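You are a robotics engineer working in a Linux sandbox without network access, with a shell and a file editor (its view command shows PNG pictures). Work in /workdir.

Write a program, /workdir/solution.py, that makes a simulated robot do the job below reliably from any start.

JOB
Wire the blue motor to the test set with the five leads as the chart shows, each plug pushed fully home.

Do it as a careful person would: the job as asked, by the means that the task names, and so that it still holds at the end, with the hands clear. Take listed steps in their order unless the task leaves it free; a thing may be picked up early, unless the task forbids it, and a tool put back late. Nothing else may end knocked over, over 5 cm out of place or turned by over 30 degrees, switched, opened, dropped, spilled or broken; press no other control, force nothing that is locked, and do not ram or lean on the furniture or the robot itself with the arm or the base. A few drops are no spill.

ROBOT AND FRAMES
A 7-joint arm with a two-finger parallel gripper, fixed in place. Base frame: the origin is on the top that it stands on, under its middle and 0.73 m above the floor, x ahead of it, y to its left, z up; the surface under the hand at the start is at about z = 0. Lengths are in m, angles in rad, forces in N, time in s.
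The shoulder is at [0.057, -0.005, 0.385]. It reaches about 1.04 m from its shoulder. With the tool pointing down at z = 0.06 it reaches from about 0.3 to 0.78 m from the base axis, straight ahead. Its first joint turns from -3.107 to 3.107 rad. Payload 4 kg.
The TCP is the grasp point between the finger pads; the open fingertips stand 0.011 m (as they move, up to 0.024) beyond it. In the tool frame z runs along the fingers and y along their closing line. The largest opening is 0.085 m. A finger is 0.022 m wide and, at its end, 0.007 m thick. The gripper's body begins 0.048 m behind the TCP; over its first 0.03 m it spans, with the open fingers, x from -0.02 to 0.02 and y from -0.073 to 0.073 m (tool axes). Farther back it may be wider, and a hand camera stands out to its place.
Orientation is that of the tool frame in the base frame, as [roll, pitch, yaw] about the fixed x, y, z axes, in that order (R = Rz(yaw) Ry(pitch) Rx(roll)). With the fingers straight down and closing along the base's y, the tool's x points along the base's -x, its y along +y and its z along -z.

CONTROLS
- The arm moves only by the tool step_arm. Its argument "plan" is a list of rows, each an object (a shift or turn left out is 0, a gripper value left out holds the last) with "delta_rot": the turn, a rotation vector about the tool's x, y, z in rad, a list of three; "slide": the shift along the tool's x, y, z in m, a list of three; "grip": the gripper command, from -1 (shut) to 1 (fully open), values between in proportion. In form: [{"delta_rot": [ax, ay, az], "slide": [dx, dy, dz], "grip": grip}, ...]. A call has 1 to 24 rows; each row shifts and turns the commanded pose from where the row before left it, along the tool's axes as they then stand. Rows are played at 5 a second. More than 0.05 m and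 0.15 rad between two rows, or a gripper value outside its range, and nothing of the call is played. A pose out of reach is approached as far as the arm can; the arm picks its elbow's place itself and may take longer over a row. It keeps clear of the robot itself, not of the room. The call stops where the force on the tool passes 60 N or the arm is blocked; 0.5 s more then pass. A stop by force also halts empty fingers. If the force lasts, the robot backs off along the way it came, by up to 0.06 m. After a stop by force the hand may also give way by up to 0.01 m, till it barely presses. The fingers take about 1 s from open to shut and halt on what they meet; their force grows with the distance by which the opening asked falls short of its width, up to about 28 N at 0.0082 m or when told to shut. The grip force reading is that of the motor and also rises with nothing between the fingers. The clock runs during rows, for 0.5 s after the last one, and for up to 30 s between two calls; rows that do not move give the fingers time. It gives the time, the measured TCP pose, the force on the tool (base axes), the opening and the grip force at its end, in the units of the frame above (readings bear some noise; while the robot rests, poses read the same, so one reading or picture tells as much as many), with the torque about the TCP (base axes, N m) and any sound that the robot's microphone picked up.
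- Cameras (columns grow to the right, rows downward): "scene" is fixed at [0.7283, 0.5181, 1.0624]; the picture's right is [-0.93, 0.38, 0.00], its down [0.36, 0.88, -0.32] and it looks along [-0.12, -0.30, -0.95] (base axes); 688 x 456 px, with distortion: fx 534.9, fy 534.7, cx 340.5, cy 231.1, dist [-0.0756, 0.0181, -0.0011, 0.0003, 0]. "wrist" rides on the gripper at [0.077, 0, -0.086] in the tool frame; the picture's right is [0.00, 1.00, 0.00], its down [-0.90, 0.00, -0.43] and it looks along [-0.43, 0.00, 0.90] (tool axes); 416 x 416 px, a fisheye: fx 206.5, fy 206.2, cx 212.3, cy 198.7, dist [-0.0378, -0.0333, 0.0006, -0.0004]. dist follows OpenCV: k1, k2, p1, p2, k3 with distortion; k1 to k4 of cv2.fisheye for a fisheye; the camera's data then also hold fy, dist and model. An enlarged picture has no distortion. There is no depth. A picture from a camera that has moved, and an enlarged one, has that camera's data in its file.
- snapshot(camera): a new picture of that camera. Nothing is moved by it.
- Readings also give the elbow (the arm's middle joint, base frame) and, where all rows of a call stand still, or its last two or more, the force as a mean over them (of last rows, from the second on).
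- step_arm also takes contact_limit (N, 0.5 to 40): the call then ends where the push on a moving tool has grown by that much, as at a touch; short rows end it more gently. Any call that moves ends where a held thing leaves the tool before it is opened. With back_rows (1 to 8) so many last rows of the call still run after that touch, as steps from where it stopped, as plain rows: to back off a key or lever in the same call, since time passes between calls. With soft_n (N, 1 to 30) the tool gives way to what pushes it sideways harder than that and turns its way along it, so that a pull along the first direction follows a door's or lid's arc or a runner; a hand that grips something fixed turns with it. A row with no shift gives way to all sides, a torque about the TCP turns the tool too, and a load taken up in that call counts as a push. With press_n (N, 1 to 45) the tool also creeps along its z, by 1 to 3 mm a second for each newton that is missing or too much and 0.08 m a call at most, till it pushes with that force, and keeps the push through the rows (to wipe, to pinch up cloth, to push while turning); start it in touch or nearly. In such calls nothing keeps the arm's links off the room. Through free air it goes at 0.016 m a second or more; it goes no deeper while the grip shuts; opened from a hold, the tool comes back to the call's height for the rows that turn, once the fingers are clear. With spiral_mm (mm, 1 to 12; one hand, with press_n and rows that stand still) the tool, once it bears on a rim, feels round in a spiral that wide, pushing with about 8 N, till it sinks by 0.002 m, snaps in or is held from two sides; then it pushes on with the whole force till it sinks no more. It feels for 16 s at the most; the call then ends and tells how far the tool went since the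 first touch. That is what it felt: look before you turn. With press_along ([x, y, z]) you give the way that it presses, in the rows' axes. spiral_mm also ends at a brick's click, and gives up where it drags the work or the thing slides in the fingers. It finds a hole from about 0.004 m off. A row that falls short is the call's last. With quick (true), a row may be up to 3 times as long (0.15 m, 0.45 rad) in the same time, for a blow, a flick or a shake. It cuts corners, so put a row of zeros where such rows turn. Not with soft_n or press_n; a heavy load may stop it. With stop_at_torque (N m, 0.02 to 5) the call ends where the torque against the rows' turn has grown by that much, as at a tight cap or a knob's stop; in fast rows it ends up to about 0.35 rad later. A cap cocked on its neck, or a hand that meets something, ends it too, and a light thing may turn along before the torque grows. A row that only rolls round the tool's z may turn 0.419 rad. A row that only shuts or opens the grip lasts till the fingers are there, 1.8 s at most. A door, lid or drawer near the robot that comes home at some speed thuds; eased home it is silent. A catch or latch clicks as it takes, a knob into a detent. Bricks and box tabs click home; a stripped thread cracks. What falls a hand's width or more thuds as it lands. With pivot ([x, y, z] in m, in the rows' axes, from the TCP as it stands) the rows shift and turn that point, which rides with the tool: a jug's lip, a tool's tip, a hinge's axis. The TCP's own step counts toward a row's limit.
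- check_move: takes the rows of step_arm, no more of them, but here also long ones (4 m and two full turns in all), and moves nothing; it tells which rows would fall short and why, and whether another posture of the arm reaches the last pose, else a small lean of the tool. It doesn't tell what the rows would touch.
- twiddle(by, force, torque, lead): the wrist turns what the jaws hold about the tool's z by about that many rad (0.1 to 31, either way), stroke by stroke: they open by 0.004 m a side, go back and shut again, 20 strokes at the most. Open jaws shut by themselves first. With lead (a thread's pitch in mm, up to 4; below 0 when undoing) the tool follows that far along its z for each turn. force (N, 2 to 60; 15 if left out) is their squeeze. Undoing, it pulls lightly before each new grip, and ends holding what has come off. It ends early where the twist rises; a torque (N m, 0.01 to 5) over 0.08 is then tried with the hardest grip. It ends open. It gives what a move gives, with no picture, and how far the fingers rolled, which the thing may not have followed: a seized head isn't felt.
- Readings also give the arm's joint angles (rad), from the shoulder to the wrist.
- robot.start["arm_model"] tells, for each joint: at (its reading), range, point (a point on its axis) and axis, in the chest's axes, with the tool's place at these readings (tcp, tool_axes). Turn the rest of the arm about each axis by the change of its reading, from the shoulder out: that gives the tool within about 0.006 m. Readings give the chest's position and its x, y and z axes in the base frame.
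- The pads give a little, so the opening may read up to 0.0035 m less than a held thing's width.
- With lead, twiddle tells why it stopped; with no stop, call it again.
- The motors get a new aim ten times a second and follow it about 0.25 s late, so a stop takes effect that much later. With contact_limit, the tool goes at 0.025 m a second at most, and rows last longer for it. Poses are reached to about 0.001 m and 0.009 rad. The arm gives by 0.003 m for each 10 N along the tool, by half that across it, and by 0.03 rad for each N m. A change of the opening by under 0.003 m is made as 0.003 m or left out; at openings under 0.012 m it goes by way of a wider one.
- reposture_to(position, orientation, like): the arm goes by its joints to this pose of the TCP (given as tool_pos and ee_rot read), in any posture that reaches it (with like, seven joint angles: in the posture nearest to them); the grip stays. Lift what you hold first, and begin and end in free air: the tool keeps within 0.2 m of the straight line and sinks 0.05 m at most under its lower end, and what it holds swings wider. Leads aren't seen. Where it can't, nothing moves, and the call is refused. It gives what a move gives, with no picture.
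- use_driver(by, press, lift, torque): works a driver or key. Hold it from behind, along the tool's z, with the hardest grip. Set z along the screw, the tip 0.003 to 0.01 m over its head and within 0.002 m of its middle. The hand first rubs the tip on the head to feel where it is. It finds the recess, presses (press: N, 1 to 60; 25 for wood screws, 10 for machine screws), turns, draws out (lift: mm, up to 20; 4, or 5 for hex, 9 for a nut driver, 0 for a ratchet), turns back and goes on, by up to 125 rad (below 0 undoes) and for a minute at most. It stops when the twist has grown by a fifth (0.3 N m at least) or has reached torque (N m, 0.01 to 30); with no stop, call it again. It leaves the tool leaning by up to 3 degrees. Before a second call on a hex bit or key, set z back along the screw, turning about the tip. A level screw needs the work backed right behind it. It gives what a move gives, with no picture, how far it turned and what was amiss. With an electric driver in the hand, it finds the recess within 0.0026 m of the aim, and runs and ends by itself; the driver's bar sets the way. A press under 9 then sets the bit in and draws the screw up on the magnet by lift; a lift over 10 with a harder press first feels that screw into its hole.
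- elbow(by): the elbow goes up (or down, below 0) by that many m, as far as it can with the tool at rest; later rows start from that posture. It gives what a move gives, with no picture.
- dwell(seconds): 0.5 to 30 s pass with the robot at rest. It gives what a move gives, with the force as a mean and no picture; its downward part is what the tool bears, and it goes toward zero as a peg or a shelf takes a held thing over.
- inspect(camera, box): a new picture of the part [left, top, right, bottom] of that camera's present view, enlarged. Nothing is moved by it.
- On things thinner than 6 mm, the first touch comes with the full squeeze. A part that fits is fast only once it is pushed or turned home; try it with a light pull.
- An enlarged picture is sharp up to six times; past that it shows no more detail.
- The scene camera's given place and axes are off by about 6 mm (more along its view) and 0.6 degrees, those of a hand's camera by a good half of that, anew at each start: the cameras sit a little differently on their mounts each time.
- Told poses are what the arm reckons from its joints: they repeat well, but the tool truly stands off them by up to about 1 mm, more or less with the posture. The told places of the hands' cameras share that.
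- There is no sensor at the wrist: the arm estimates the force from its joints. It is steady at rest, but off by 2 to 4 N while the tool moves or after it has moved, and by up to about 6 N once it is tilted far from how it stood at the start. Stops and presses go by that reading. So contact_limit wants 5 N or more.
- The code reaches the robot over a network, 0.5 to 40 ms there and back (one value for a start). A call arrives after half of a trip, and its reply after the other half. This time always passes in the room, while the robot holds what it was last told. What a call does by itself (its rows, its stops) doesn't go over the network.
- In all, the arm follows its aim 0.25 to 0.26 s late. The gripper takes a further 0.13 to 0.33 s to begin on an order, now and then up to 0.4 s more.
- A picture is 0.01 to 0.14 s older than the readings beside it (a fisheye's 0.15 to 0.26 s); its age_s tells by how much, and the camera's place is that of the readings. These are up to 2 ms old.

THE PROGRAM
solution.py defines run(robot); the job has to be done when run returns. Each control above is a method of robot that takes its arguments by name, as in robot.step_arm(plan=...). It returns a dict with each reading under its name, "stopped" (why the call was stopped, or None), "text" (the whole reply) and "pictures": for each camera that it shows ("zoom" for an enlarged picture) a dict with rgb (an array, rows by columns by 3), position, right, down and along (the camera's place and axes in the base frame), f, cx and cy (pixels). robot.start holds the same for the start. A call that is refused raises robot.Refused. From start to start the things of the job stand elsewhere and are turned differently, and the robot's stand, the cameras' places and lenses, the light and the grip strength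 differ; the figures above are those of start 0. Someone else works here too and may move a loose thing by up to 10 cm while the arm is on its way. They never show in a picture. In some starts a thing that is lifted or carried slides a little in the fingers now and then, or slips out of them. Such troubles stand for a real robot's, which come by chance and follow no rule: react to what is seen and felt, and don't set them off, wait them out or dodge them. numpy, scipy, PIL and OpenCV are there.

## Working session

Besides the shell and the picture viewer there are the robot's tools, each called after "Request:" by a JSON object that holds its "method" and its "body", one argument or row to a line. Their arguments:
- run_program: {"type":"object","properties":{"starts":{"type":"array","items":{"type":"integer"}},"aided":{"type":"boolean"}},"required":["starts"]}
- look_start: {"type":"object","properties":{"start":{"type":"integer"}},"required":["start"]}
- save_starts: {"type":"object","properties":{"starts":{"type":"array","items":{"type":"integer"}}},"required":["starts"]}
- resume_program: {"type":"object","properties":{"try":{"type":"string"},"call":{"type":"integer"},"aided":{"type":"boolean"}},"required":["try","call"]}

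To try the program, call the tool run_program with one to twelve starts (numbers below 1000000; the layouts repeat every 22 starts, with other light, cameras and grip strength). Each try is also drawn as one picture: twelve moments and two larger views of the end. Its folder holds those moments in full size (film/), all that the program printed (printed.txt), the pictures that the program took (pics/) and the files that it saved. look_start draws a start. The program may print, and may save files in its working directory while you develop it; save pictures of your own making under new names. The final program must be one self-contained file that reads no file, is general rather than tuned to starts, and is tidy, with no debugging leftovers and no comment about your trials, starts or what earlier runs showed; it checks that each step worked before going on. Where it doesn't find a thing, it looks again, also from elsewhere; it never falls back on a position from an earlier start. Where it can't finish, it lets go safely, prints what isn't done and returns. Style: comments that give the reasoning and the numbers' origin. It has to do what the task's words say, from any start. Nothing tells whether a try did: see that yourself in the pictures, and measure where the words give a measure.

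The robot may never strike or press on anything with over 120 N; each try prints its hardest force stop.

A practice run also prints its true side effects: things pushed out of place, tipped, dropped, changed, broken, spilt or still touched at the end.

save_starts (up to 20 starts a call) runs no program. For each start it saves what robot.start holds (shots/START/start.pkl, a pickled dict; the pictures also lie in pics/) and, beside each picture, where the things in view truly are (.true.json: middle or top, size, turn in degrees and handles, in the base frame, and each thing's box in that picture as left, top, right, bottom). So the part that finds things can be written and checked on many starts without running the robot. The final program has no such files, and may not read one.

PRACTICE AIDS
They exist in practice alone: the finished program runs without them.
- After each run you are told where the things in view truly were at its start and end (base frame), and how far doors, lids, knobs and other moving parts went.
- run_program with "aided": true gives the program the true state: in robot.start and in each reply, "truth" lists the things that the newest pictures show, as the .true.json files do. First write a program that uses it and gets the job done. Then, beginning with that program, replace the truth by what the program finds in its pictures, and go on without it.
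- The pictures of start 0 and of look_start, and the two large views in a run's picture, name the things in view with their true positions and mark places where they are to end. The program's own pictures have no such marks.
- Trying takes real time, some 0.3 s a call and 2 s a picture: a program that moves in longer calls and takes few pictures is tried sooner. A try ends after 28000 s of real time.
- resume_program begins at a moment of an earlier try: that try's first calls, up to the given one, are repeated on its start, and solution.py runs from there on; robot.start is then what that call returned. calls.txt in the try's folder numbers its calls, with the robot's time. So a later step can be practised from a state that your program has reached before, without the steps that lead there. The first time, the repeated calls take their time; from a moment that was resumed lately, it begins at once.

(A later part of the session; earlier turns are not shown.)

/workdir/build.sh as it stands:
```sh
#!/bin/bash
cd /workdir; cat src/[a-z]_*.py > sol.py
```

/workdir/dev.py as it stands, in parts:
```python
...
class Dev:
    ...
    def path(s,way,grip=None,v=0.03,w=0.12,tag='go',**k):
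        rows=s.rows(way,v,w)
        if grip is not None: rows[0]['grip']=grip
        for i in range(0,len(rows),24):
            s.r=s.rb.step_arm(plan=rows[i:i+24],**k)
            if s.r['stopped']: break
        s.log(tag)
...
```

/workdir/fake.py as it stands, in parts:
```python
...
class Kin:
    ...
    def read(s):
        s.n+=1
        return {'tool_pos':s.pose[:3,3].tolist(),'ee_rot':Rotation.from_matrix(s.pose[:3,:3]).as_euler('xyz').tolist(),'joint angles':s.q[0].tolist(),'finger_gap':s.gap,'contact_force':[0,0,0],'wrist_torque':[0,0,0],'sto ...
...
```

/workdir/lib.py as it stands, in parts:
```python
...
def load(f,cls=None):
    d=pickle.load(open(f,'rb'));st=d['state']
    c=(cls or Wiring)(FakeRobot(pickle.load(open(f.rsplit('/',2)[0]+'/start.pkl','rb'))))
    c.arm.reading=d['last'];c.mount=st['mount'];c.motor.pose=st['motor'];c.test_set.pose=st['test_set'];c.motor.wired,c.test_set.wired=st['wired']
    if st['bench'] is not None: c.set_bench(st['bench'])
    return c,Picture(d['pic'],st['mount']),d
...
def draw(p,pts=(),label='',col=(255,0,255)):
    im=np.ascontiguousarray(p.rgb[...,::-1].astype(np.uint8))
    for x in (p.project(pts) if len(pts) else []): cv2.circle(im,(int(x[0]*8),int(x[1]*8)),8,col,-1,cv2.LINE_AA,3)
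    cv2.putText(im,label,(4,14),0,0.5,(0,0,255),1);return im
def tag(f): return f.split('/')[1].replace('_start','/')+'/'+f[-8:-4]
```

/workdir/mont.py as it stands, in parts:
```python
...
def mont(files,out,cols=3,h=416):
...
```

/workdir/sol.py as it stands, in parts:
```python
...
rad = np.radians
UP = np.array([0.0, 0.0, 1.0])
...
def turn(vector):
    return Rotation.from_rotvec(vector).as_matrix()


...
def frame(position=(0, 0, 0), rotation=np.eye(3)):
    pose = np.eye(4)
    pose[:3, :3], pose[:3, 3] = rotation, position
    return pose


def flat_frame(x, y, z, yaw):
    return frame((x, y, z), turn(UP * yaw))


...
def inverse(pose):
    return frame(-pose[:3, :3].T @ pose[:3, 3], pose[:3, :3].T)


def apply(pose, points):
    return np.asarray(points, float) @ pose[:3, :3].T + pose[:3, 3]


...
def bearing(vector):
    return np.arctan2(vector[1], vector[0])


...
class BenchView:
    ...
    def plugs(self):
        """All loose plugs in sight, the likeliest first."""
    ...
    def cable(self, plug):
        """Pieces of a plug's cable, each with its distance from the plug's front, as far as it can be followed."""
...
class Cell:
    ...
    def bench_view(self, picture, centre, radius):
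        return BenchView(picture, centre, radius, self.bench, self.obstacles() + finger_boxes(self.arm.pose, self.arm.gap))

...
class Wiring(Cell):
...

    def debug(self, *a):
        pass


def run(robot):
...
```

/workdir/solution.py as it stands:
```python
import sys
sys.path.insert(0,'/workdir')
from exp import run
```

```bash
cd /workdir; cat rec.py; cat rp.py; cat fake.py; cat lib.py | head -60; cat ed.py; cat dbg.sh
```

```text
"""Development only: a robot proxy that records calls, pictures and truth."""
import pickle, time, numpy as np, cv2, traceback, sys, os
KNOWN=('time_s','tool_pos','ee_rot','contact_force','wrist_torque','finger_gap','gripper_force','joint angles','elbow','chest position','chest axes',"joints allow a turn about the tool's z of",'mean force')
def out(*a):
    with open('log.txt','a') as f: print(*a,file=f)
class Rec:
    def __init__(s,robot,n0=0):
        s._r=robot;s.start=robot.start;s.Refused=robot.Refused;s.n=n0;s.last=robot.start;s.t0=time.time()
        os.makedirs('rec',exist_ok=True)
        pickle.dump(robot.start,open('start.pkl','wb'))
        s.truth=robot.start.get('truth');s.job=None
    def __getattr__(s,name):
        f=getattr(s._r,name)
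        def call(**k):
            s.n+=1
            who='/'.join(fr.name for fr in traceback.extract_stack()[:-1] if fr.filename.endswith('sol.py'))[-60:]
            try: r=f(**k)
            except s.Refused as e:
                out(s.n,name,'REFUSED',e,who);raise
            if r.get('truth'): s.truth=r['truth']
            if 'tool_pos' in r:
                s.last=r
                extra=[l[:80] for l in r['text'].split('\n') if l.split(':')[0] not in KNOWN]
                if name=='reposture_to': extra.append('like '+str(np.round(np.subtract(r['joint angles'],k['like']),2).tolist()))
                extra=[e for e in extra if not e.startswith(('hardest press','stops so far','mean force'))]
                out(s.n,name[:4],'t',r['time_s'],'p',r['tool_pos'],'F',r['contact_force'],'gap',r['finger_gap'],'q',np.round(r['joint angles'],1).tolist(),who.split('/',0)[0][-34:],extra or '')
            elif name=='check_move':
                if 'would fall short' in r['text']: out(s.n,'check',r['text'][:170],who[-30:])
            for cam,pic in r.get('pictures',{}).items():
                st={}
                if s.job is not None:
                    st=dict(mount=s.job.mount,motor=s.job.motor.pose,test_set=s.job.test_set.pose,wired=(dict(s.job.motor.wired),dict(s.job.test_set.wired)),bench=s.job.bench)
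                pickle.dump(dict(pic=pic,last={a:b for a,b in s.last.items() if a not in('pictures','truth')},truth=r.get('truth'),who=who,state=st),open(f'rec/{s.n:04d}.pkl','wb'))
                out(s.n,'pic',cam,'f',pic['f'],who[-40:])
            return r
        return call
# replay find_plug from records: rp(run, call number of the ===== line)
from lib import *
def rp(run,n,colour,cls=None):
    fs=[f for f in sorted(glob.glob(f'runs/{run}/rec/*.pkl')) if int(f[-8:-4])>n]
    ov=None
    for f in fs:
        who=pickle.load(open(f,'rb'))['who']
        if 'overlook' in who: ov=f
        elif 'find_plug/look_closer' in who:
            c,p,d=load(ov,cls);eye=p.pose[:3,3]
            ray=p.pose[:3,:3]@[0,-np.sin(rad(15)),np.cos(rad(15))];centre=eye-ray*eye[2]/ray[2]
            c.overview=c.bench_view(p,centre,.36);c.loose=c.overview.plugs()
            c2,p2,_=load(f,cls);c.arm.reading=c2.arm.reading;c.enlarge=lambda pts:p2
            mid=p2.pose[:3,3]-p2.pose[:3,2]*p2.pose[2,3]/p2.pose[2,2]
            plug=min((x for x in c.loose if x.colour==colour),key=lambda x:np.linalg.norm(x.middle-mid),default=None)
            if plug is None: print('none',run,n);return
            c.loose.remove(plug);seen=c.look_closer(plug)
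            if seen: return c,seen
def top(c,plug,marks=()):
    mid=c.on_bench(plug.middle);g=plane_grid(c.bench@frame((mid[0],-.16,.004)),.22,.18,.001)[::-1]
    im=np.ascontiguousarray(c.overview.picture.sample(g)[...,::-1].astype(np.uint8))
    px=lambda p:(int((c.on_bench(p)[0]-mid[0]+.22)*1000),int((.02-c.on_bench(p)[1])*1000))
    for m in [plug.pose]+list(marks): cv2.arrowedLine(im,px(apply(m,(0,0,-.04))),px(apply(m,(0,0,.016))),(255,0,255) if m is plug.pose else (255,255,0),1)
    return im
"""Development only: a kinematic stand-in for the robot."""
from rp import *
class Kin:
    class Refused(Exception): pass
    def __init__(s,start,last):
        s.start=start;s.m=ArmModel(start);s.q=np.array([last['joint angles']]);s.gap=last['finger_gap'];s.held=.013;s.n=0
        s.pose=frame(*[p[0] for p in s.m.forward(s.q)[:2]])
    def read(s):
        s.n+=1
        return {'tool_pos':s.pose[:3,3].tolist(),'ee_rot':Rotation.from_matrix(s.pose[:3,:3]).as_euler('xyz').tolist(),'joint angles':s.q[0].tolist(),'finger_gap':s.gap,'contact_force':[0,0,0],'wrist_torque':[0,0,0],'stopped':None,'text':'','time_s':0}
    def step_arm(s,plan,**k):
        assert 1<=len(plan)<=24
        for r in plan:
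            assert np.linalg.norm(r.get('slide',[0]))<=.05 and np.linalg.norm(r.get('delta_rot',[0]))<=.15
            s.pose=s.pose@frame(r.get('slide',(0,0,0)),turn(r.get('delta_rot',(0,0,0))));s.q=s.m.solve(s.q,s.pose,5)[0]
            if 'grip' in r: s.gap=(r['grip']+1)/2*FULL_GAP or s.held
        return s.read()
    def reposture_to(s,position,orientation,like):
        s.q=np.array([like]);s.pose=frame(position,Rotation.from_euler('xyz',orientation).as_matrix());return s.read()
    def dwell(s,**k): return s.read()
    def elbow(s,**k): return s.read()
    def check_move(s,**k): return {}
    def inspect(s,**k): pass
def kin(c):
    c.robot=c.arm.robot=Kin(c.robot.start,c.arm.reading);c.arm.reading=c.robot.read()
    c.look_again=lambda plug,grip:(c.arm.move([shifted(grip.pose(plug.pose),UP*HOVER)]),plug)[1];c.snapshot=lambda:None
    return c
def finds(run):
    """call numbers before each find_plug"""
    r=[];prev=''
    for f in sorted(glob.glob(f'runs/{run}/rec/*.pkl')):
        who=pickle.load(open(f,'rb'))['who']
        if 'overlook' in who and 'overlook' not in prev: r.append(int(f[-8:-4])-1)
        prev=who
    return r
from sol import *
import pickle,glob,json,time,sys
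from mont import mont
np.set_printoptions(precision=4,suppress=True,linewidth=160)
class FakeRobot:
    class Refused(Exception): pass
    def __init__(s,start): s.start=start
    def check_move(s,**k): return {}
def load(f,cls=None):
    d=pickle.load(open(f,'rb'));st=d['state']
    c=(cls or Wiring)(FakeRobot(pickle.load(open(f.rsplit('/',2)[0]+'/start.pkl','rb'))))
    c.arm.reading=d['last'];c.mount=st['mount'];c.motor.pose=st['motor'];c.test_set.pose=st['test_set'];c.motor.wired,c.test_set.wired=st['wired']
    if st['bench'] is not None: c.set_bench(st['bench'])
    return c,Picture(d['pic'],st['mount']),d
def recs(pat,who):
    for f in sorted(glob.glob(f'runs/{pat}/rec/*.pkl')):
        if who in pickle.load(open(f,'rb'))['who']: yield f
def draw(p,pts=(),label='',col=(255,0,255)):
    im=np.ascontiguousarray(p.rgb[...,::-1].astype(np.uint8))
    for x in (p.project(pts) if len(pts) else []): cv2.circle(im,(int(x[0]*8),int(x[1]*8)),8,col,-1,cv2.LINE_AA,3)
    cv2.putText(im,label,(4,14),0,0.5,(0,0,255),1);return im
def tag(f): return f.split('/')[1].replace('_start','/')+'/'+f[-8:-4]
class F:
    def __init__(s,n): s.p=next(iter(__import__('glob').glob(f'/workdir/src/{n}_*.py')));s.s=open(s.p).read()
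    def sub(s,a,b):
        assert s.s.count(a)==1,(s.s.count(a),a)
        s.s=s.s.replace(a,b);s.save();return s
    def cut(s,a,b,new):
        assert s.s.count(a)==1,(s.s.count(a),a)
        i=s.s.index(a);j=s.s.index(b,i) if b else len(s.s)
        s.s=s.s[:i]+new+s.s[j:];s.save();return s
    def save(s): open(s.p,'w').write(s.s)
#!/bin/bash
# compact event log; lines of attempts that went straight through are left out unless $2 is set
for d in /workdir/runs/$1; do echo -n "## $(basename $d)"; awk '/^[0-9]/{n=$1} /^DBG/{ if ($2=="rings") next; if ($2=="=====") printf "\n[%s]", n; $1=""; printf "%s;", $0}' $d/log.txt | sed -E "s/===== //; s/ +/ /g; s/\[ /[/g; s/'//g; s/np.float64//g; s/, /,/g; s/test set/set/; s/; the commanded pose is now the measured one//; s/([^0-9])0\./\1./g; s/TROUBLE/!!/g; s/ nogrip [^;]*;//; s/rough \[[^]]*\] \[(\[[^]]*\]),\[[^]]*\],\[[^]]*\]\]/rough\1/; s/(over [^ ]* [^ ]*) \[[^]]*\]/\1/g; s/(circle [A-Za-z]* [^ ]*) \[[^]]*\]/\1/g; s/True/T/g; s/False/F/g" | { if [ -z "$2" ]; then grep -vE '^\[[0-9]+\] [a-z]+ [a-z]+;( rough[^;]*;( slip [^;]*;)+)? (norings; )?over [^;]*; hop [^;]*; push T [^;]*;$'; else cat; fi; }; done
```

```bash
cd /workdir; cat > final.sh <<'EOF'
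#!/bin/bash
# the program without its development hooks
cd /workdir; ./build.sh
python - <<'PY'
import re
s=open('sol.py').read()
s=s.replace("\n    def debug(self, *a):\n        pass\n","")
s=re.sub(r"(?m)^ *self\.debug\(.*\n","",s)
assert 'debug' not in s
compile(s,'solution.py','exec')
open('solution.py','w').write(s)
print(len(s.splitlines()),'lines')
PY
EOF
cat > stub.sh <<'EOF'
#!/bin/bash
cd /workdir; ./build.sh; printf "import sys\nsys.path.insert(0,'/workdir')\nfrom exp import run\n" > solution.py
EOF
chmod +x final.sh stub.sh; ./final.sh; python -m pyflakes solution.py 2>&1 | head
```

```text
1768 lines
python3.13: No module named pyflakes
```

Request:
{"method": "run_program", "body": {
  "starts": [88,89,90]
}}

```text
start 88: the program ran to its end; ended at 850 s after 576 calls; force stops 0; side effects: none; picture: runs/023_start88/film.png
truly, at the start (base frame, m): red test lead middle [0.563, 0.268, 0.002]; red plug middle [0.873, 0.281, 0.006], turned 30.0 degrees; red plug middle [0.254, 0.255, 0.006], turned 52.0 degrees; black test lead middle [0.631, 0.202, 0.003]; black plug middle [0.939, 0.188, 0.006], turned 84.0 degrees; black plug middle [0.326, 0.225, 0.006], turned -75.0 degrees; yellow test lead middle [0.492, 0.32, 0.002]; yellow plug middle [0.801, 0.315, 0.006], turned 62.0 degrees; yellow plug middle [0.182, 0.325, 0.006], turned 51.0 degrees; blue test lead middle [0.461, 0.215, 0.002]; blue plug middle [0.765, 0.227, 0.006], turned 109.0 degrees; blue plug middle [0.155, 0.202, 0.006], turned 93.0 degrees; green test lead middle [0.488, 0.289, 0.002]; green plug middle [0.796, 0.298, 0.006], turned 91.0 degrees; green plug middle [0.179, 0.295, 0.006], turned 80.0 degrees; blue motor middle [0.384, 0.061, 0.069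], turned 164.0 degrees
truly, at the end (base frame, m): red test lead middle [0.537, 0.146, 0.133]; red plug middle [0.74, 0.116, 0.081], turned 84.0 degrees; red plug middle [0.416, 0.034, 0.149], turned -61.0 degrees; black test lead middle [0.531, 0.168, 0.108]; black plug middle [0.701, 0.11, 0.081], turned 99.0 degrees; black plug middle [0.371, 0.085, 0.149], turned -137.0 degrees; yellow test lead middle [0.525, 0.175, 0.111]; yellow plug middle [0.661, 0.104, 0.081], turned 99.0 degrees; yellow plug middle [0.408, 0.074, 0.149], turned -107.0 degrees; blue test lead middle [0.47, 0.026, 0.094]; blue plug middle [0.621, 0.098, 0.081], turned 99.0 degrees; blue plug middle [0.379, 0.045, 0.149], turned -106.0 degrees; green test lead middle [0.45, 0.028, 0.104]; green plug middle [0.582, 0.092, 0.081], turned 113.0 degrees; green plug middle [0.343, 0.056, 0.149], turned -61.0 degrees; motor test set middle [0.667, 0.066, 0.035], turned -172.0 degrees

start 89: the program ran to its end; ended at 847 s after 615 calls; force stops 0; side effects: none; picture: runs/023_start89/film.png
truly, at the start (base frame, m): red test lead middle [0.685, -0.085, 0.002]; red plug middle [0.914, -0.293, 0.006], turned 7.0 degrees; red plug middle [0.456, 0.123, 0.006], turned -3.0 degrees; black test lead middle [0.599, -0.115, 0.002]; black plug middle [0.812, -0.339, 0.006], turned 15.0 degrees; black plug middle [0.385, 0.109, 0.006], turned 24.0 degrees; yellow test lead middle [0.672, -0.003, 0.002]; yellow plug middle [0.894, -0.217, 0.006], turned 19.0 degrees; yellow plug middle [0.448, 0.212, 0.006], turned 14.0 degrees; blue test lead middle [0.544, -0.002, 0.002]; blue plug middle [0.758, -0.226, 0.006], turned 12.0 degrees; blue plug middle [0.329, 0.221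, 0.006], turned 30.0 degrees; green test lead middle [0.592, 0.03, 0.002]; green plug middle [0.817, -0.183, 0.006], turned 33.0 degrees; green plug middle [0.367, 0.242, 0.006], turned 35.0 degrees; blue motor middle [0.403, -0.075, 0.069], turned 155.0 degrees
truly, at the end (base frame, m): red test lead middle [0.597, -0.127, 0.128]; red plug middle [0.669, -0.299, 0.081], turned 42.0 degrees; red plug middle [0.43, -0.106, 0.149], turned -116.0 degrees; black test lead middle [0.555, -0.095, 0.116]; black plug middle [0.642, -0.269, 0.081], turned 42.0 degrees; black plug middle [0.394, -0.05, 0.149], turned -115.0 degrees; yellow test lead middle [0.566, -0.082, 0.105]; yellow plug middle [0.615, -0.24, 0.081], turned 43.0 degrees; yellow plug middle [0.428, -0.066, 0.149], turned -116.0 degrees; blue test lead middle [0.441, -0.175, 0.116]; blue plug middle [0.588, -0.21, 0.081], turned 42.0 degrees; blue plug middle [0.396, -0.09, 0.149], turned -100.0 degrees; green test lead middle [0.492, -0.038, 0.116]; green plug middle [0.561, -0.18, 0.081], turned 42.0 degrees; green plug middle [0.361, -0.074, 0.149], turned -86.0 degrees; motor test set middle [0.587, -0.265, 0.035], turned 132.0 degrees

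start 90: the program ran to its end; ended at 884 s after 604 calls; force stops 0; side effects: none; picture: runs/023_start90/film.png
truly, at the start (base frame, m): red test lead middle [0.494, 0.326, 0.003]; red plug middle [0.799, 0.316, 0.006], turned 71.0 degrees; red plug middle [0.186, 0.348, 0.006], turned 89.0 degrees; black test lead middle [0.504, 0.336, 0.005]; black plug middle [0.804, 0.373, 0.006], turned -91.0 degrees; black plug middle [0.205, 0.294, 0.006], turned 119.0 degrees; yellow test lead middle [0.439, 0.434, 0.002]; yellow plug middle [0.748, 0.441, 0.006], turned 64.0 degrees; yellow plug middle [0.129, 0.426, 0.006], turned 59.0 degrees; blue test lead middle [0.418, 0.312, 0.004]; blue plug middle [0.722, 0.336, 0.006], turned 107.0 degrees; blue plug middle [0.112, 0.311, 0.006], turned -89.0 degrees; green test lead middle [0.417, 0.376, 0.002]; green plug middle [0.726, 0.386, 0.006], turned 79.0 degrees; green plug middle [0.107, 0.365, 0.006], turned 80.0 degrees; wiring chart middle [0.652, -0.068, 0.133], turned -171.0 degrees
truly, at the end (base frame, m): red test lead middle [0.478, 0.235, 0.135]; red plug middle [0.685, 0.199, 0.081], turned -6.0 degrees; red plug middle [0.368, 0.144, 0.149], turned 81.0 degrees; black test lead middle [0.462, 0.252, 0.093]; black plug middle [0.645, 0.202, 0.081], turned 85.0 degrees; black plug middle [0.318, 0.189, 0.149], turned -54.0 degrees; yellow test lead middle [0.466, 0.265, 0.097]; yellow plug middle [0.605, 0.206, 0.081], turned 85.0 degrees; yellow plug middle [0.355, 0.183, 0.149], turned -54.0 degrees; blue test lead middle [0.447, 0.253, 0.113]; blue plug middle [0.565, 0.21, 0.081], turned 39.0 degrees; blue plug middle [0.331, 0.15, 0.149], turned -55.0 degrees;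 green test lead middle [0.43, 0.259, 0.133]; green plug middle [0.526, 0.214, 0.081], turned 84.0 degrees; green plug middle [0.293, 0.156, 0.149], turned -71.0 degrees; motor test set middle [0.602, 0.168, 0.035], turned 175.0 degrees
```

```bash
cd /workdir; cat > t.py <<'EOF'
from lib import *
for r in ['018_start29','018_start32','018_start37','018_start54','020_start29','020_start51','020_start76','020_start59','021_start29','021_start54','021_start37']:
    fs=sorted(glob.glob(f'runs/{r}/rec/*.pkl'))
    print(r,[(int(f[-8:-4]),pickle.load(open(f,'rb'))['who'].split('/')[-2:][0][:9]) for f in fs][:22])
EOF
python t.py | sed "s/'//g; s/, /,/g" | cut -c1-420; cat mont.py
```

```text
018_start29 [(9,find_devi)]
018_start32 [(9,find_devi),(15,read_ring),(23,read_ring),(30,read_ring),(37,read_ring),(45,read_ring),(54,read_ring),(65,read_ring),(75,measure_e),(76,)]
018_start37 [(9,find_devi),(15,read_ring),(23,read_ring),(30,read_ring),(37,read_ring),(46,read_ring),(55,read_ring),(64,read_ring),(74,measure_e),(75,)]
018_start54 [(9,read_ring),(17,read_ring),(24,read_ring),(31,read_ring),(39,read_ring),(48,read_ring),(57,read_ring),(67,measure_e),(68,)]
020_start29 [(11,locate),(18,locate),(23,read_ring),(31,read_ring),(38,read_ring),(46,read_ring),(54,read_ring),(63,read_ring),(72,read_ring),(83,measure_e)]
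020_start51 [(10,locate),(16,locate),(21,read_ring),(29,read_ring),(36,read_ring),(44,read_ring),(52,read_ring),(61,read_ring),(70,read_ring),(81,measure_e),(82,),(89,overlook),(90,look_clos),(97,look_alon),(107,overlook),(108,look_clos),(109,),(116,look_alon),(126,snapshot),(127,)]
020_start76 [(9,locate),(15,locate),(20,read_ring),(28,read_ring),(35,read_ring),(43,read_ring),(51,read_ring),(60,read_ring),(69,read_ring),(79,measure_e),(80,),(87,overlook),(88,look_clos),(95,look_clos),(117,overlook),(118,look_clos),(119,),(126,look_alon),(135,snapshot),(136,)]
020_start59 [(9,locate),(15,locate),(20,read_ring),(28,read_ring),(35,read_ring),(42,read_ring),(50,read_ring),(60,read_ring),(72,read_ring),(82,measure_e),(83,),(90,overlook),(91,look_clos),(101,look_alon),(110,overlook),(111,look_clos),(112,),(120,look_clos),(155,),(158,)]
021_start29 [(11,locate),(18,locate),(23,read_ring),(31,read_ring),(38,read_ring),(46,read_ring),(54,read_ring),(63,read_ring),(72,read_ring),(83,measure_e)]
021_start54 [(9,locate),(15,locate),(20,read_ring),(28,read_ring),(35,read_ring),(42,read_ring),(50,read_ring),(59,read_ring),(68,read_ring),(78,measure_e),(87,snapshot),(97,),(101,),(112,snapshot),(113,)]
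021_start37 [(9,locate),(15,locate),(20,read_ring),(28,read_ring),(35,read_ring),(42,read_ring),(50,read_ring),(59,read_ring),(68,read_ring),(78,measure_e),(87,snapshot),(99,),(105,),(110,),(115,),(126,snapshot),(127,)]
import sys,cv2,numpy as np
def mont(files,out,cols=3,h=416):
    ims=[]
    for f in files:
        im=cv2.imread(f) if isinstance(f,str) else f
        im=cv2.resize(im,(int(im.shape[1]*h/im.shape[0]),h),interpolation=cv2.INTER_AREA if im.shape[0]>h else cv2.INTER_CUBIC)
        if isinstance(f,str): cv2.putText(im,f.split('/')[-1][:-4],(4,14),0,0.45,(0,0,255),1)
        ims.append(im)
    rows=[np.hstack(ims[i:i+cols]) for i in range(0,len(ims),cols)]
    W=max(r.shape[1] for r in rows)
    cv2.imwrite(out,np.vstack([np.pad(r,((0,0),(0,W-r.shape[1]),(0,0))) for r in rows]))
if __name__=='__main__':
    mont(sys.argv[3:],'/workdir/v/m.png',int(sys.argv[1]),int(sys.argv[2]))
```

View /workdir/runs/021_start37/film.png

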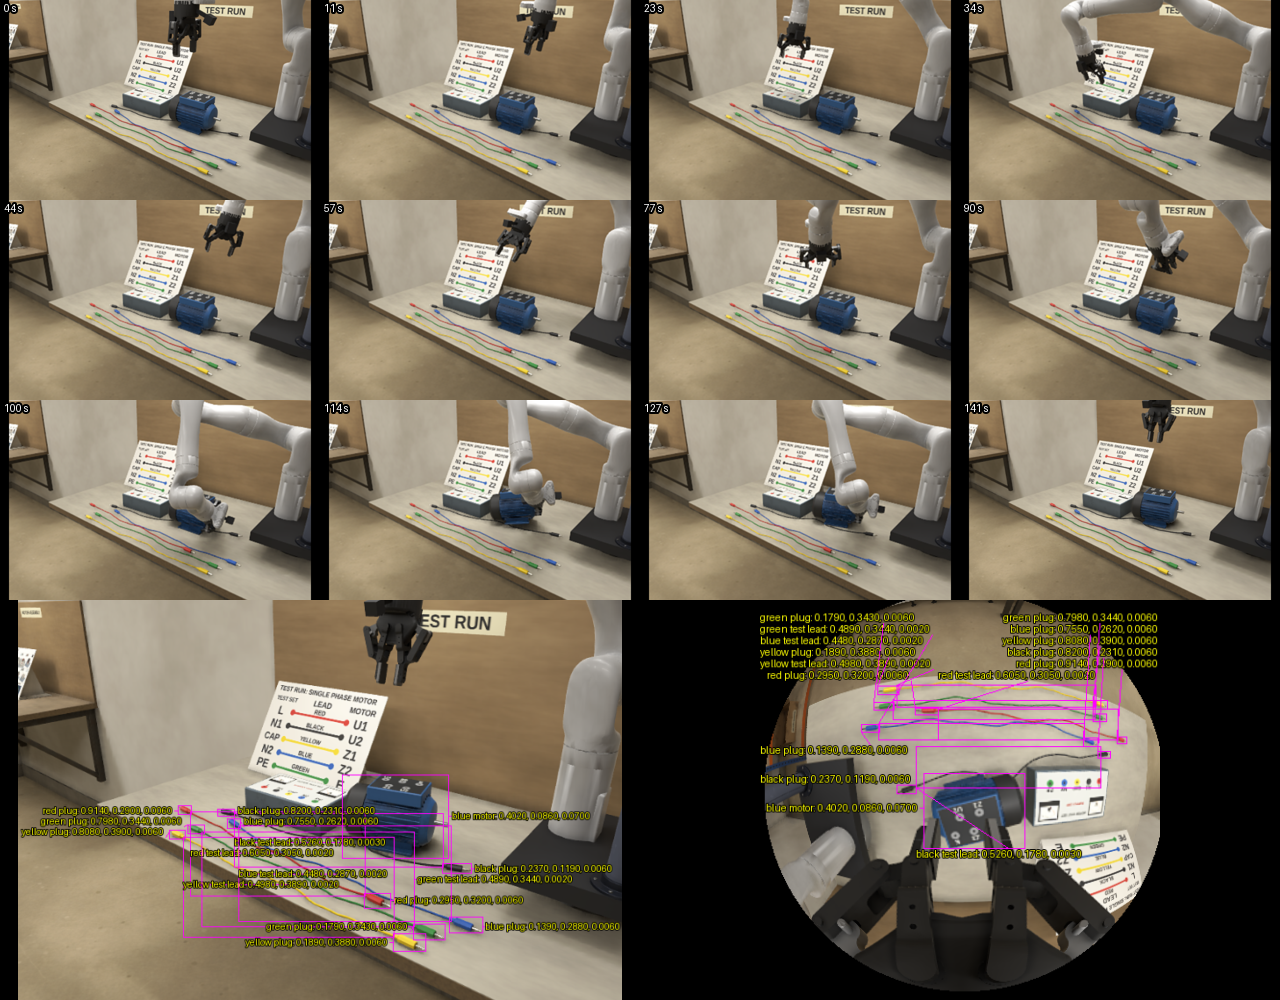

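```bash
cd /workdir; cat > t.py <<'EOF'
from lib import *
ims=[]
for r,ns in [('020_start51',(82,89)),('020_start76',(80,87)),('020_start59',(83,90)),('021_start37',(99,105,110,115)),('021_start54',(87,101))]:
    for n in ns:
        c,p,d=load(f'runs/{r}/rec/{n:04d}.pkl');ims.append(cv2.resize(draw(p,label=f'{r} {n}'),(416,416),interpolation=cv2.INTER_AREA))
mont(ims,'v/m.png',4,400)
EOF
python t.py; grep -E "DBG" runs/021_start37/log.txt runs/021_start54/log.txt runs/021_start29/log.txt | cut -d/ -f2- | cut -c1-110 | sed 's/log.txt:DBG//'
```

```text
021_start37/ travel True
021_start37/ up  [-4 -2 -6] [-10  -8  -9] 10.8
021_start37/ up  [-3  1 -4] [-15  -5 -19] 11.5
021_start37/ up  [2 1 0] [-11  -3 -20] 11.3
021_start37/ up  [ 2 -1 -1] [ -8  -6 -20] 11.3
021_start37/ swing  [3 4 4] [  2  -2 -25] 11.3
021_start37/ swing  [ 1 -1  3] [ -1  -1 -20] 11.3
021_start37/ swing  [-2 -1  1] [ -6  -2 -18] 11.3
021_start37/ swing  [-1 -2  1] [-10  -8 -16] 11.3
021_start37/ swing  [ 0 -1  0] [ -8 -10 -18] 11.3
021_start37/ down  [ 0  0 -1] [ -8 -12 -18] 10.8
021_start37/ down  [1 1 3] [ -7 -10  -9] 10.8
021_start37/ down  [0 0 1] [ -9  -8 -10] 10.8
021_start37/ down  [2 2 8] [-4 -2 13] 10.3
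021_start37/ back  [  7 -11   6] [ 12 -22  21] 11.3
021_start37/ back  [ 1 -7  7] [ 10 -29  30] 11.3
021_start37/ back  [ 1 -4  7] [  1 -32  35] 10.8
021_start37/ back STOP [ 3 -6 11] [  1  -4 -10] 10.8
021_start37/ ===== END 0 t 140.9 real 162
021_start54/ travel True
021_start54/ up  [-3 -2 -6] [ -6  -6 -10] 10.8
021_start54/ up  [-2  2 -5] [-11  -6 -19] 11.5
021_start54/ up  [ 2  2 -1] [ -6   0 -24] 11.2
021_start54/ up  [ 1  5 -3] [ -6  -5 -25] 11.5
021_start54/ swing  [ 0  6 -3] [ -6   0 -21] 12.1
021_start54/ swing  [-2  4 -4] [ -4   1 -18] 12.4
021_start54/ swing STOP [-6  4 -9] [ -3  -3 -20] 12.4
021_start54/ ===== END 0 t 129.5 real 140
021_start29/ travel False
021_start29/ ===== END 0 t 119.8 real 88
```

View /workdir/v/m.png

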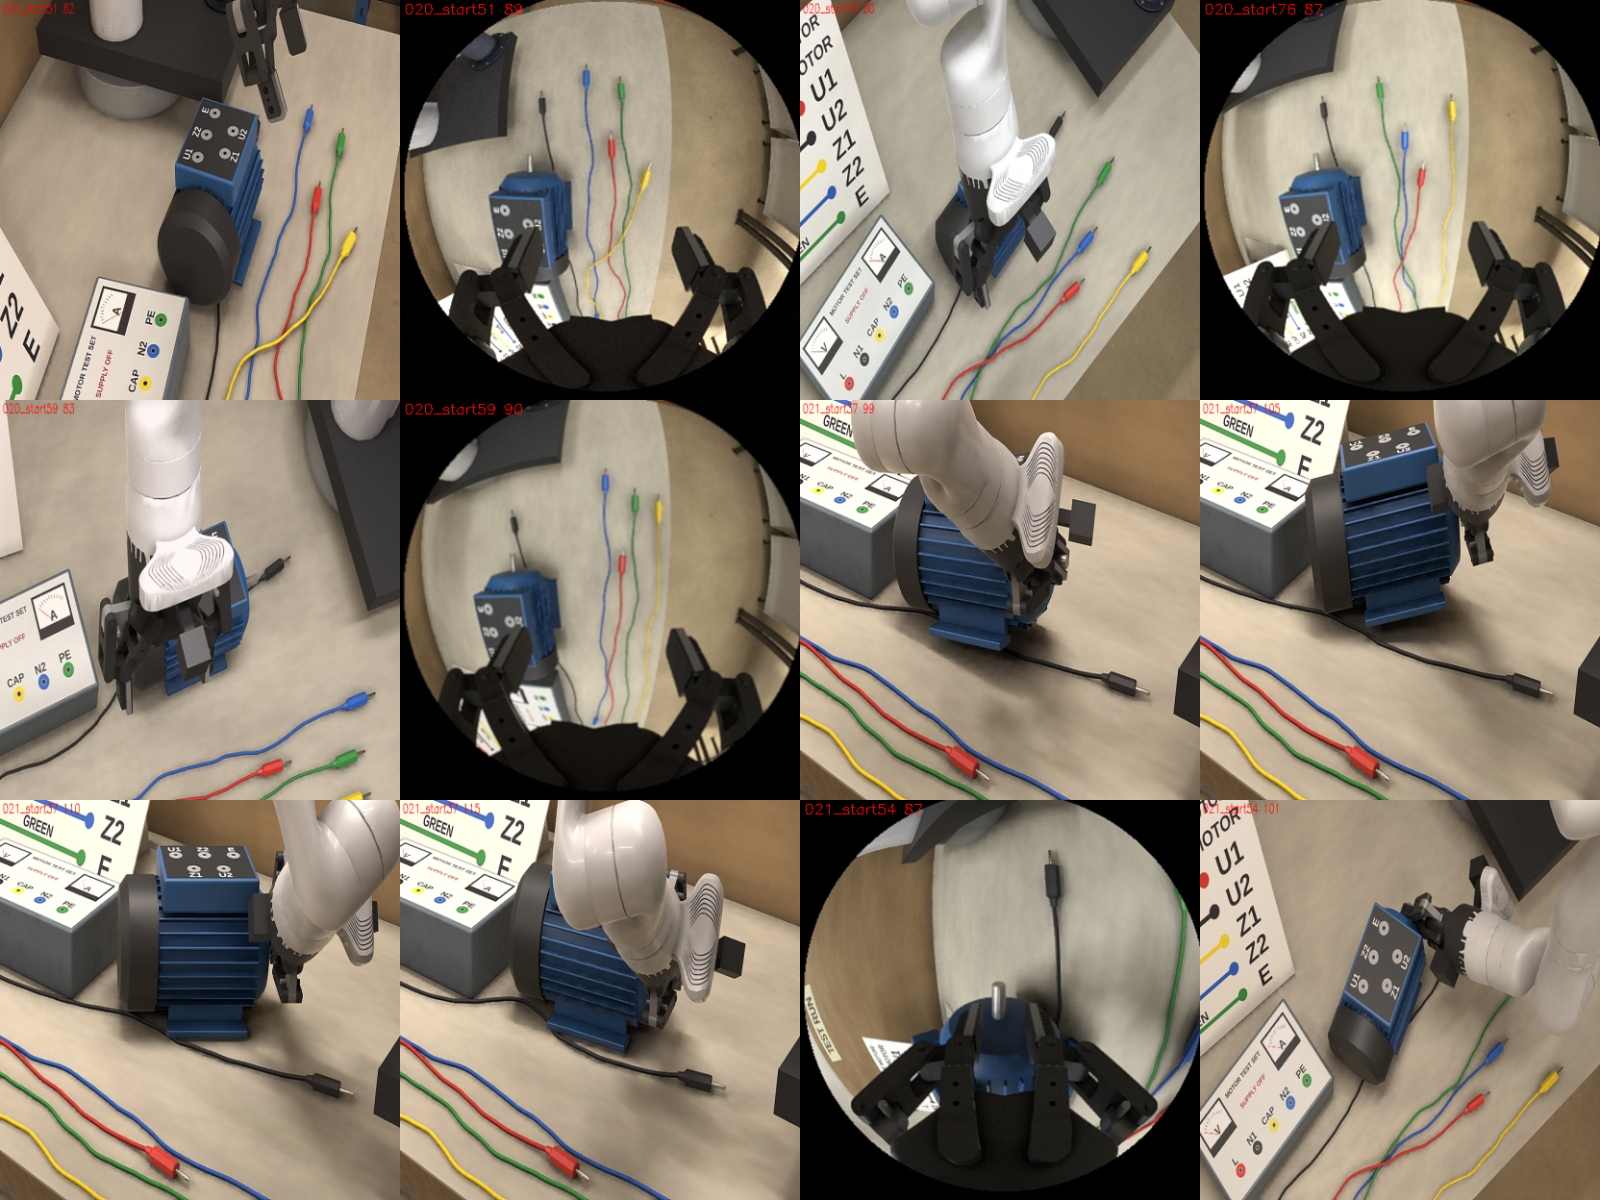

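```bash
cd /workdir; sed -n '/travel True/,$p' runs/021_start54/log.txt | grep -v DBG | cut -c1-260 | sed -n 4,22p; cat > t.py <<'EOF'
from lib import *
import os
print(os.listdir('shots')[:50])
d=json.load(open(glob.glob('shots/7/*scene*.true.json')[0] if glob.glob('shots/7/*scene*.true.json') else glob.glob('shots/7/pics/*scene*.true.json')[0]))
print(str(d)[:900])
EOF
python t.py
```

```text
87 pic wrist f 206.5 snapshot
88 step t 101.8 p [0.2761, 0.1877, 0.0615] F [0.5, -0.4, 0.7] gap 0.0301 q [1.0, 1.2, -0.2, 1.7, 0.6, 1.3, 1.6] attempt/play 
89 step t 102.5 p [0.2775, 0.1894, 0.0613] F [2.0, -1.2, -1.9] gap 0.0301 q [1.0, 1.2, -0.2, 1.6, 0.6, 1.3, 1.6] settle_at/move/attempt/play 
90 step t 103.2 p [0.2771, 0.1885, 0.0614] F [2.0, -0.5, -2.0] gap 0.0301 q [1.0, 1.2, -0.2, 1.6, 0.6, 1.3, 1.6] settle_at/move/attempt/play 
91 step t 104.5 p [0.2772, 0.1865, 0.0644] F [1.3, -2.5, 4.5] gap 0.0104 q [1.0, 1.2, -0.2, 1.7, 0.6, 1.3, 1.6] open_to/play 
92 dwel t 105.5 p [0.2772, 0.1865, 0.0644] F [1.4, -2.3, 4.6] gap 0.0104 q [1.0, 1.2, -0.2, 1.7, 0.6, 1.3, 1.6] rest 
93 step t 106.5 p [0.2774, 0.1868, 0.0645] F [-5.6, -5.7, -10.1] gap 0.0108 q [1.0, 1.2, -0.2, 1.6, 0.6, 1.3, 1.6] attempt/play 
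94 step t 108.0 p [0.2829, 0.191, 0.0744] F [-11.3, -6.1, -19.1] gap 0.0115 q [0.9, 1.2, -0.3, 1.6, 0.6, 1.4, 1.7] attempt/play 
95 step t 109.5 p [0.2919, 0.1917, 0.0889] F [-6.3, 0.3, -23.8] gap 0.0112 q [0.9, 1.2, -0.3, 1.6, 0.6, 1.4, 1.8] attempt/play 
96 step t 110.8 p [0.296, 0.1953, 0.0978] F [-5.7, -4.8, -25.0] gap 0.0115 q [0.9, 1.2, -0.3, 1.6, 0.6, 1.4, 1.8] attempt/play 
97 pic zoom f 1000.1 
98 step t 112.8 p [0.2982, 0.1739, 0.0986] F [-5.8, -0.4, -20.6] gap 0.0121 q [0.9, 1.1, -0.3, 1.7, 0.7, 1.4, 1.8] attempt/play 
99 step t 114.9 p [0.3022, 0.15, 0.0976] F [-4.4, 1.3, -18.5] gap 0.0124 q [0.9, 1.1, -0.3, 1.8, 0.8, 1.3, 1.8] attempt/play 
100 step t 117.4 p [0.3058, 0.1286, 0.0923] F [-3.2, -2.8, -20.2] gap 0.0124 q [0.9, 1.1, -0.3, 1.9, 0.8, 1.2, 1.8] attempt/play ['stopped in row 7: the arm was blocked; the commanded pose is now the measured on']
101 pic zoom f 1000.1 
102 step t 119.8 p [0.3, 0.1263, 0.0901] F [-8.6, -4.9, -2.8] gap 0.0295 q [1.0, 1.1, -0.3, 2.0, 0.8, 1.2, 1.7] open_to/play 
103 step t 120.6 p [0.2973, 0.1561, 0.1203] F [-5.8, -5.4, -3.6] gap 0.0311 q [1.0, 1.1, -0.3, 1.9, 0.8, 1.3, 1.8] attempt/play 
104 step t 122.0 p [0.2986, 0.1585, 0.28] F [0.4, 1.2, -2.0] gap 0.0304 q [0.9, 0.7, -0.4, 1.9, 0.7, 1.6, 2.1] rise/attempt/play 
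106 step t 123.6 p [0.3202, 0.18, 0.3094] F [-0.7, -1.1, -2.9] gap 0.0304 q [0.8, 0.6, -0.3, 1.7, 0.4, 1.6, 1.9] own/go_to/travel/move/attempt/play 
['3', '39', '23', '33', '8', '5', '17', '35', '26', '27', '21', '9', '2', '11', '25', '13', '6', '14', '19', '29', '30', '24', '36', '7', '0', '31', '22', '20', '10', '18', '15', '32', '37', '12', '16', '4', '38', '1', '28', '34']
{'time_s': 0.0, 'things': [{'name': 'red test lead', 'centre': [0.451, 0.414, 0.002], 'corners': [[0.174, 0.397, 0.006], [0.728, 0.431, 0.006], [0.728, 0.431, 0.006], [0.174, 0.397, 0.006]], 'top_z': 0.006, 'box': [253, 261, 483, 367]}, {'name': 'red plug', 'centre': [0.757, 0.432, 0.006], 'size': [0.013, 0.013, 0.055], 'yaw': 85.0, 'tilt': 90, 'foot_top_z': [0.0, 0.013], 'box': [219, 365, 254, 381]}, {'name': 'red plug', 'centre': [0.145, 0.396, 0.006], 'size': [0.013, 0.013, 0.055], 'yaw': 67.0, 'tilt': 90, 'foot_top_z': [0.0, 0.013], 'box': [481, 254, 500, 264]}, {'name': 'black test lead', 'centre': [0.365, 0.294, 0.002], 'corners': [[0.086, 0.264, 0.006], [0.645, 0.322, 0.006], [0.645, 0.322, 0.006], [0.086, 0.264, 0.006]], 'top_z': 0.006, 'box': [266, 229, 465, 318]}, {'name': 'black plug', 'centre': [0.673, 0.325, 0.006], 'size': [0.013, 0.013, 0.055], 'yaw': 67.0, 'tilt': 90, 'fo
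```

```bash
cd /workdir; cat > t.py <<'EOF'
from lib import *
import re
# motor / set pose from any run's records, plugs from the saved truth
pose={}
for d in sorted(glob.glob('runs/0[12]*_start*')):
    n=int(d.split('start')[-1])%22
    for f in sorted(glob.glob(d+'/rec/*.pkl'))[6:12]:
        st=pickle.load(open(f,'rb'))['state']
        if st and st.get('motor') is not None and st.get('test_set') is not None and int(f[-8:-4])<85: pose[n]=(st['motor'],st['test_set'],d)
print(sorted(pose))
for n in range(22):
    th=[]
    for f in glob.glob(f'shots/{n}/**/*.true.json',recursive=True)+glob.glob(f'shots/{n+22}/**/*.true.json',recursive=True): th+=json.load(open(f))['things']
    m=next((t for t in th if t['name']=='blue motor'),None)
    if m is None: print(n,'no motor');continue
    M=flat_frame(*m['centre'],rad(m['yaw']))
    if M[0,0]*1+M[1,0]*-.3<0: M=M@frame(rotation=turn(UP*np.pi))
    P={(t['name'][:3],)+tuple(np.round(apply(inverse(M),t['centre'])[:2],2)) for t in th if t['name'].endswith('plug')}
    print(n,m['centre'][:2],round(np.degrees(bearing(M[:3,0]))),[(a,float(u),float(v)) for a,u,v in P if u<0.1 and v<0.11])
EOF
python t.py
```

```text
[0, 1, 2, 3, 4, 5, 6, 7, 8, 9, 10, 11, 12, 13, 14, 15, 16, 17, 18, 19, 20, 21]
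0 [0.384, 0.061] -16 [('blu', -0.26, 0.07)]
1 [0.403, -0.075] -25 []
2 [0.333, 0.167] -9 []
3 [0.392, 0.196] -2 []
4 [0.381, 0.143] 17 []
5 [0.344, -0.05] -36 []
6 [0.365, 0.095] -6 [('bla', -0.05, 0.1)]
7 [0.266, 0.255] -1 [('bla', -0.21, 0.0), ('blu', -0.26, 0.09)]
8 no motor
9 [0.38, 0.135] 15 []
10 [0.376, 0.194] 5 [('bla', -0.2, -0.0)]
11 [0.381, 0.107] -14 [('blu', -0.26, 0.08), ('red', -0.22, 0.04), ('bla', -0.16, 0.09)]
12 [0.369, 0.185] -13 [('blu', -0.23, 0.03), ('bla', -0.11, 0.09)]
13 [0.326, 0.154] 1 [('gre', -0.19, 0.07), ('bla', -0.08, 0.1)]
14 [0.316, 0.148] -4 [('bla', -0.12, 0.09)]
15 [0.384, 0.135] 2 [('bla', -0.17, -0.02)]
16 [0.333, 0.128] -8 [('bla', -0.19, 0.09), ('blu', -0.28, 0.1)]
17 [0.324, 0.161] 6 [('red', -0.05, 0.1), ('gre', -0.18, 0.09)]
18 [0.373, 0.159] -8 [('bla', -0.12, 0.09)]
19 [0.384, 0.226] -5 [('blu', -0.29, 0.02), ('bla', -0.14, 0.1)]
20 no motor
21 [0.384, 0.113] -14 [('blu', -0.22, 0.01), ('bla', -0.16, 0.09)]
```

```bash
cd /workdir; cat > pin_eval.py <<'EOF'
from lib import *
for d in sorted(glob.glob('runs/0[12]*_start*')):
    if d[5:8] not in sys.argv[1:]: continue
    for f in sorted(glob.glob(d+'/rec/*.pkl')):
        r=pickle.load(open(f,'rb'))
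        if 'overlook' not in r['who']: continue
        c,p,_=load(f);eye=p.pose[:3,3]
        ray=p.pose[:3,:3]@[0,-np.sin(rad(15)),np.cos(rad(15))];centre=eye-ray*eye[2]/ray[2]
        u=apply(inverse(c.motor.pose),centre)
        if u[0]>-.05: continue
        v=c.bench_view(p,centre,.36);res=[]
        for plug in v.plugs():
            pts=np.array([apply(inverse(c.motor.pose),x.pose[:3,3]) for x in [plug]+[x for _,x in v.cable(plug)]])
            if pts[0,0]<0 and pts[:,1].min()<.075:
                near=pts[pts[:,0]>-.11]
                res.append((plug.colour[:3],pts[0,:2].round(3).tolist(),pts[-1,:2].round(3).tolist(),near[:,1].min().round(3) if len(near) else None))
        print(tag(f),int(d.split('start')[-1])%22,str(res).replace('np.float64','').replace("'",'').replace('0.','.'));break
EOF
python pin_eval.py 015 018 020 021 022
```

```text
015/22/0052 0 [(blu, [-.267, .064], [.014, .142], (.127))]
015/23/0052 1 [(bla, [-.104, .16], [.167, .046], (.046))]
015/24/0057 2 []
015/25/0057 3 []
015/26/0052 4 []
015/27/0053 5 []
015/30/0052 8 [(blu, [-.188, .076], [-.078, .06], (.059))]
015/31/0052 9 [(bla, [-.146, .138], [.135, .054], (.054))]
015/33/0057 11 [(red, [-.226, .039], [.06, .11], (.076)), (blu, [-.268, .075], [.015, .156], (.135))]
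015/34/0058 12 [(blu, [-.24, .028], [.041, .116], (.079))]
015/36/0057 14 []
018/22/0130 0 [(blu, [-.268, .065], [-.04, .131], (.126))]
018/23/0121 1 []
018/25/0128 3 []
018/26/0120 4 []
018/27/0127 5 []
018/28/0122 6 []
018/34/0130 12 [(blu, [-.241, .028], [-.03, .098], (.078))]
018/35/0081 13 [(gre, [-.196, .069], [-.141, .075], None), (bla, [-.085, .097], [.056, .071], (.071))]
020/35/0090 13 [(gre, [-.197, .07], [-.118, .078], None), (bla, [-.085, .097], [.056, .071], (.071))]
020/51/0089 7 [(bla, [-.219, -.001], [-.085, .022], (.016))]
020/59/0090 15 [(bla, [-.183, -.025], [-.089, -.008], (-.012))]
020/76/0087 10 [(bla, [-.211, -.002], [-.092, .011], (.008))]
021/24/0131 2 []
021/30/0261 8 [(blu, [-.159, .066], [-.056, .076], (.072))]
021/31/0206 9 []
021/33/0143 11 [(red, [-.226, .04], [.014, .096], (.077))]
021/34/0129 12 [(blu, [-.241, .028], [-.038, .096], (.078))]
021/36/0157 14 []
021/38/0131 16 []
022/30/0139 8 [(blu, [-.189, .076], [-.056, .064], (.057)), (bla, [-.199, .115], [.058, .073], (.068)), (bla, [-.009, .065], [.054, .072], (.065))]
022/31/0141 9 []
022/33/0130 11 [(red, [-.226, .04], [.022, .097], (.077))]
022/61/0133 17 []
022/62/0141 18 []
022/63/0140 19 [(blu, [-.302, .016], [-.016, .08], (.071))]
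022/64/0178 20 []
022/65/0135 21 [(blu, [-.232, .001], [.008, .085], (.051))]
```

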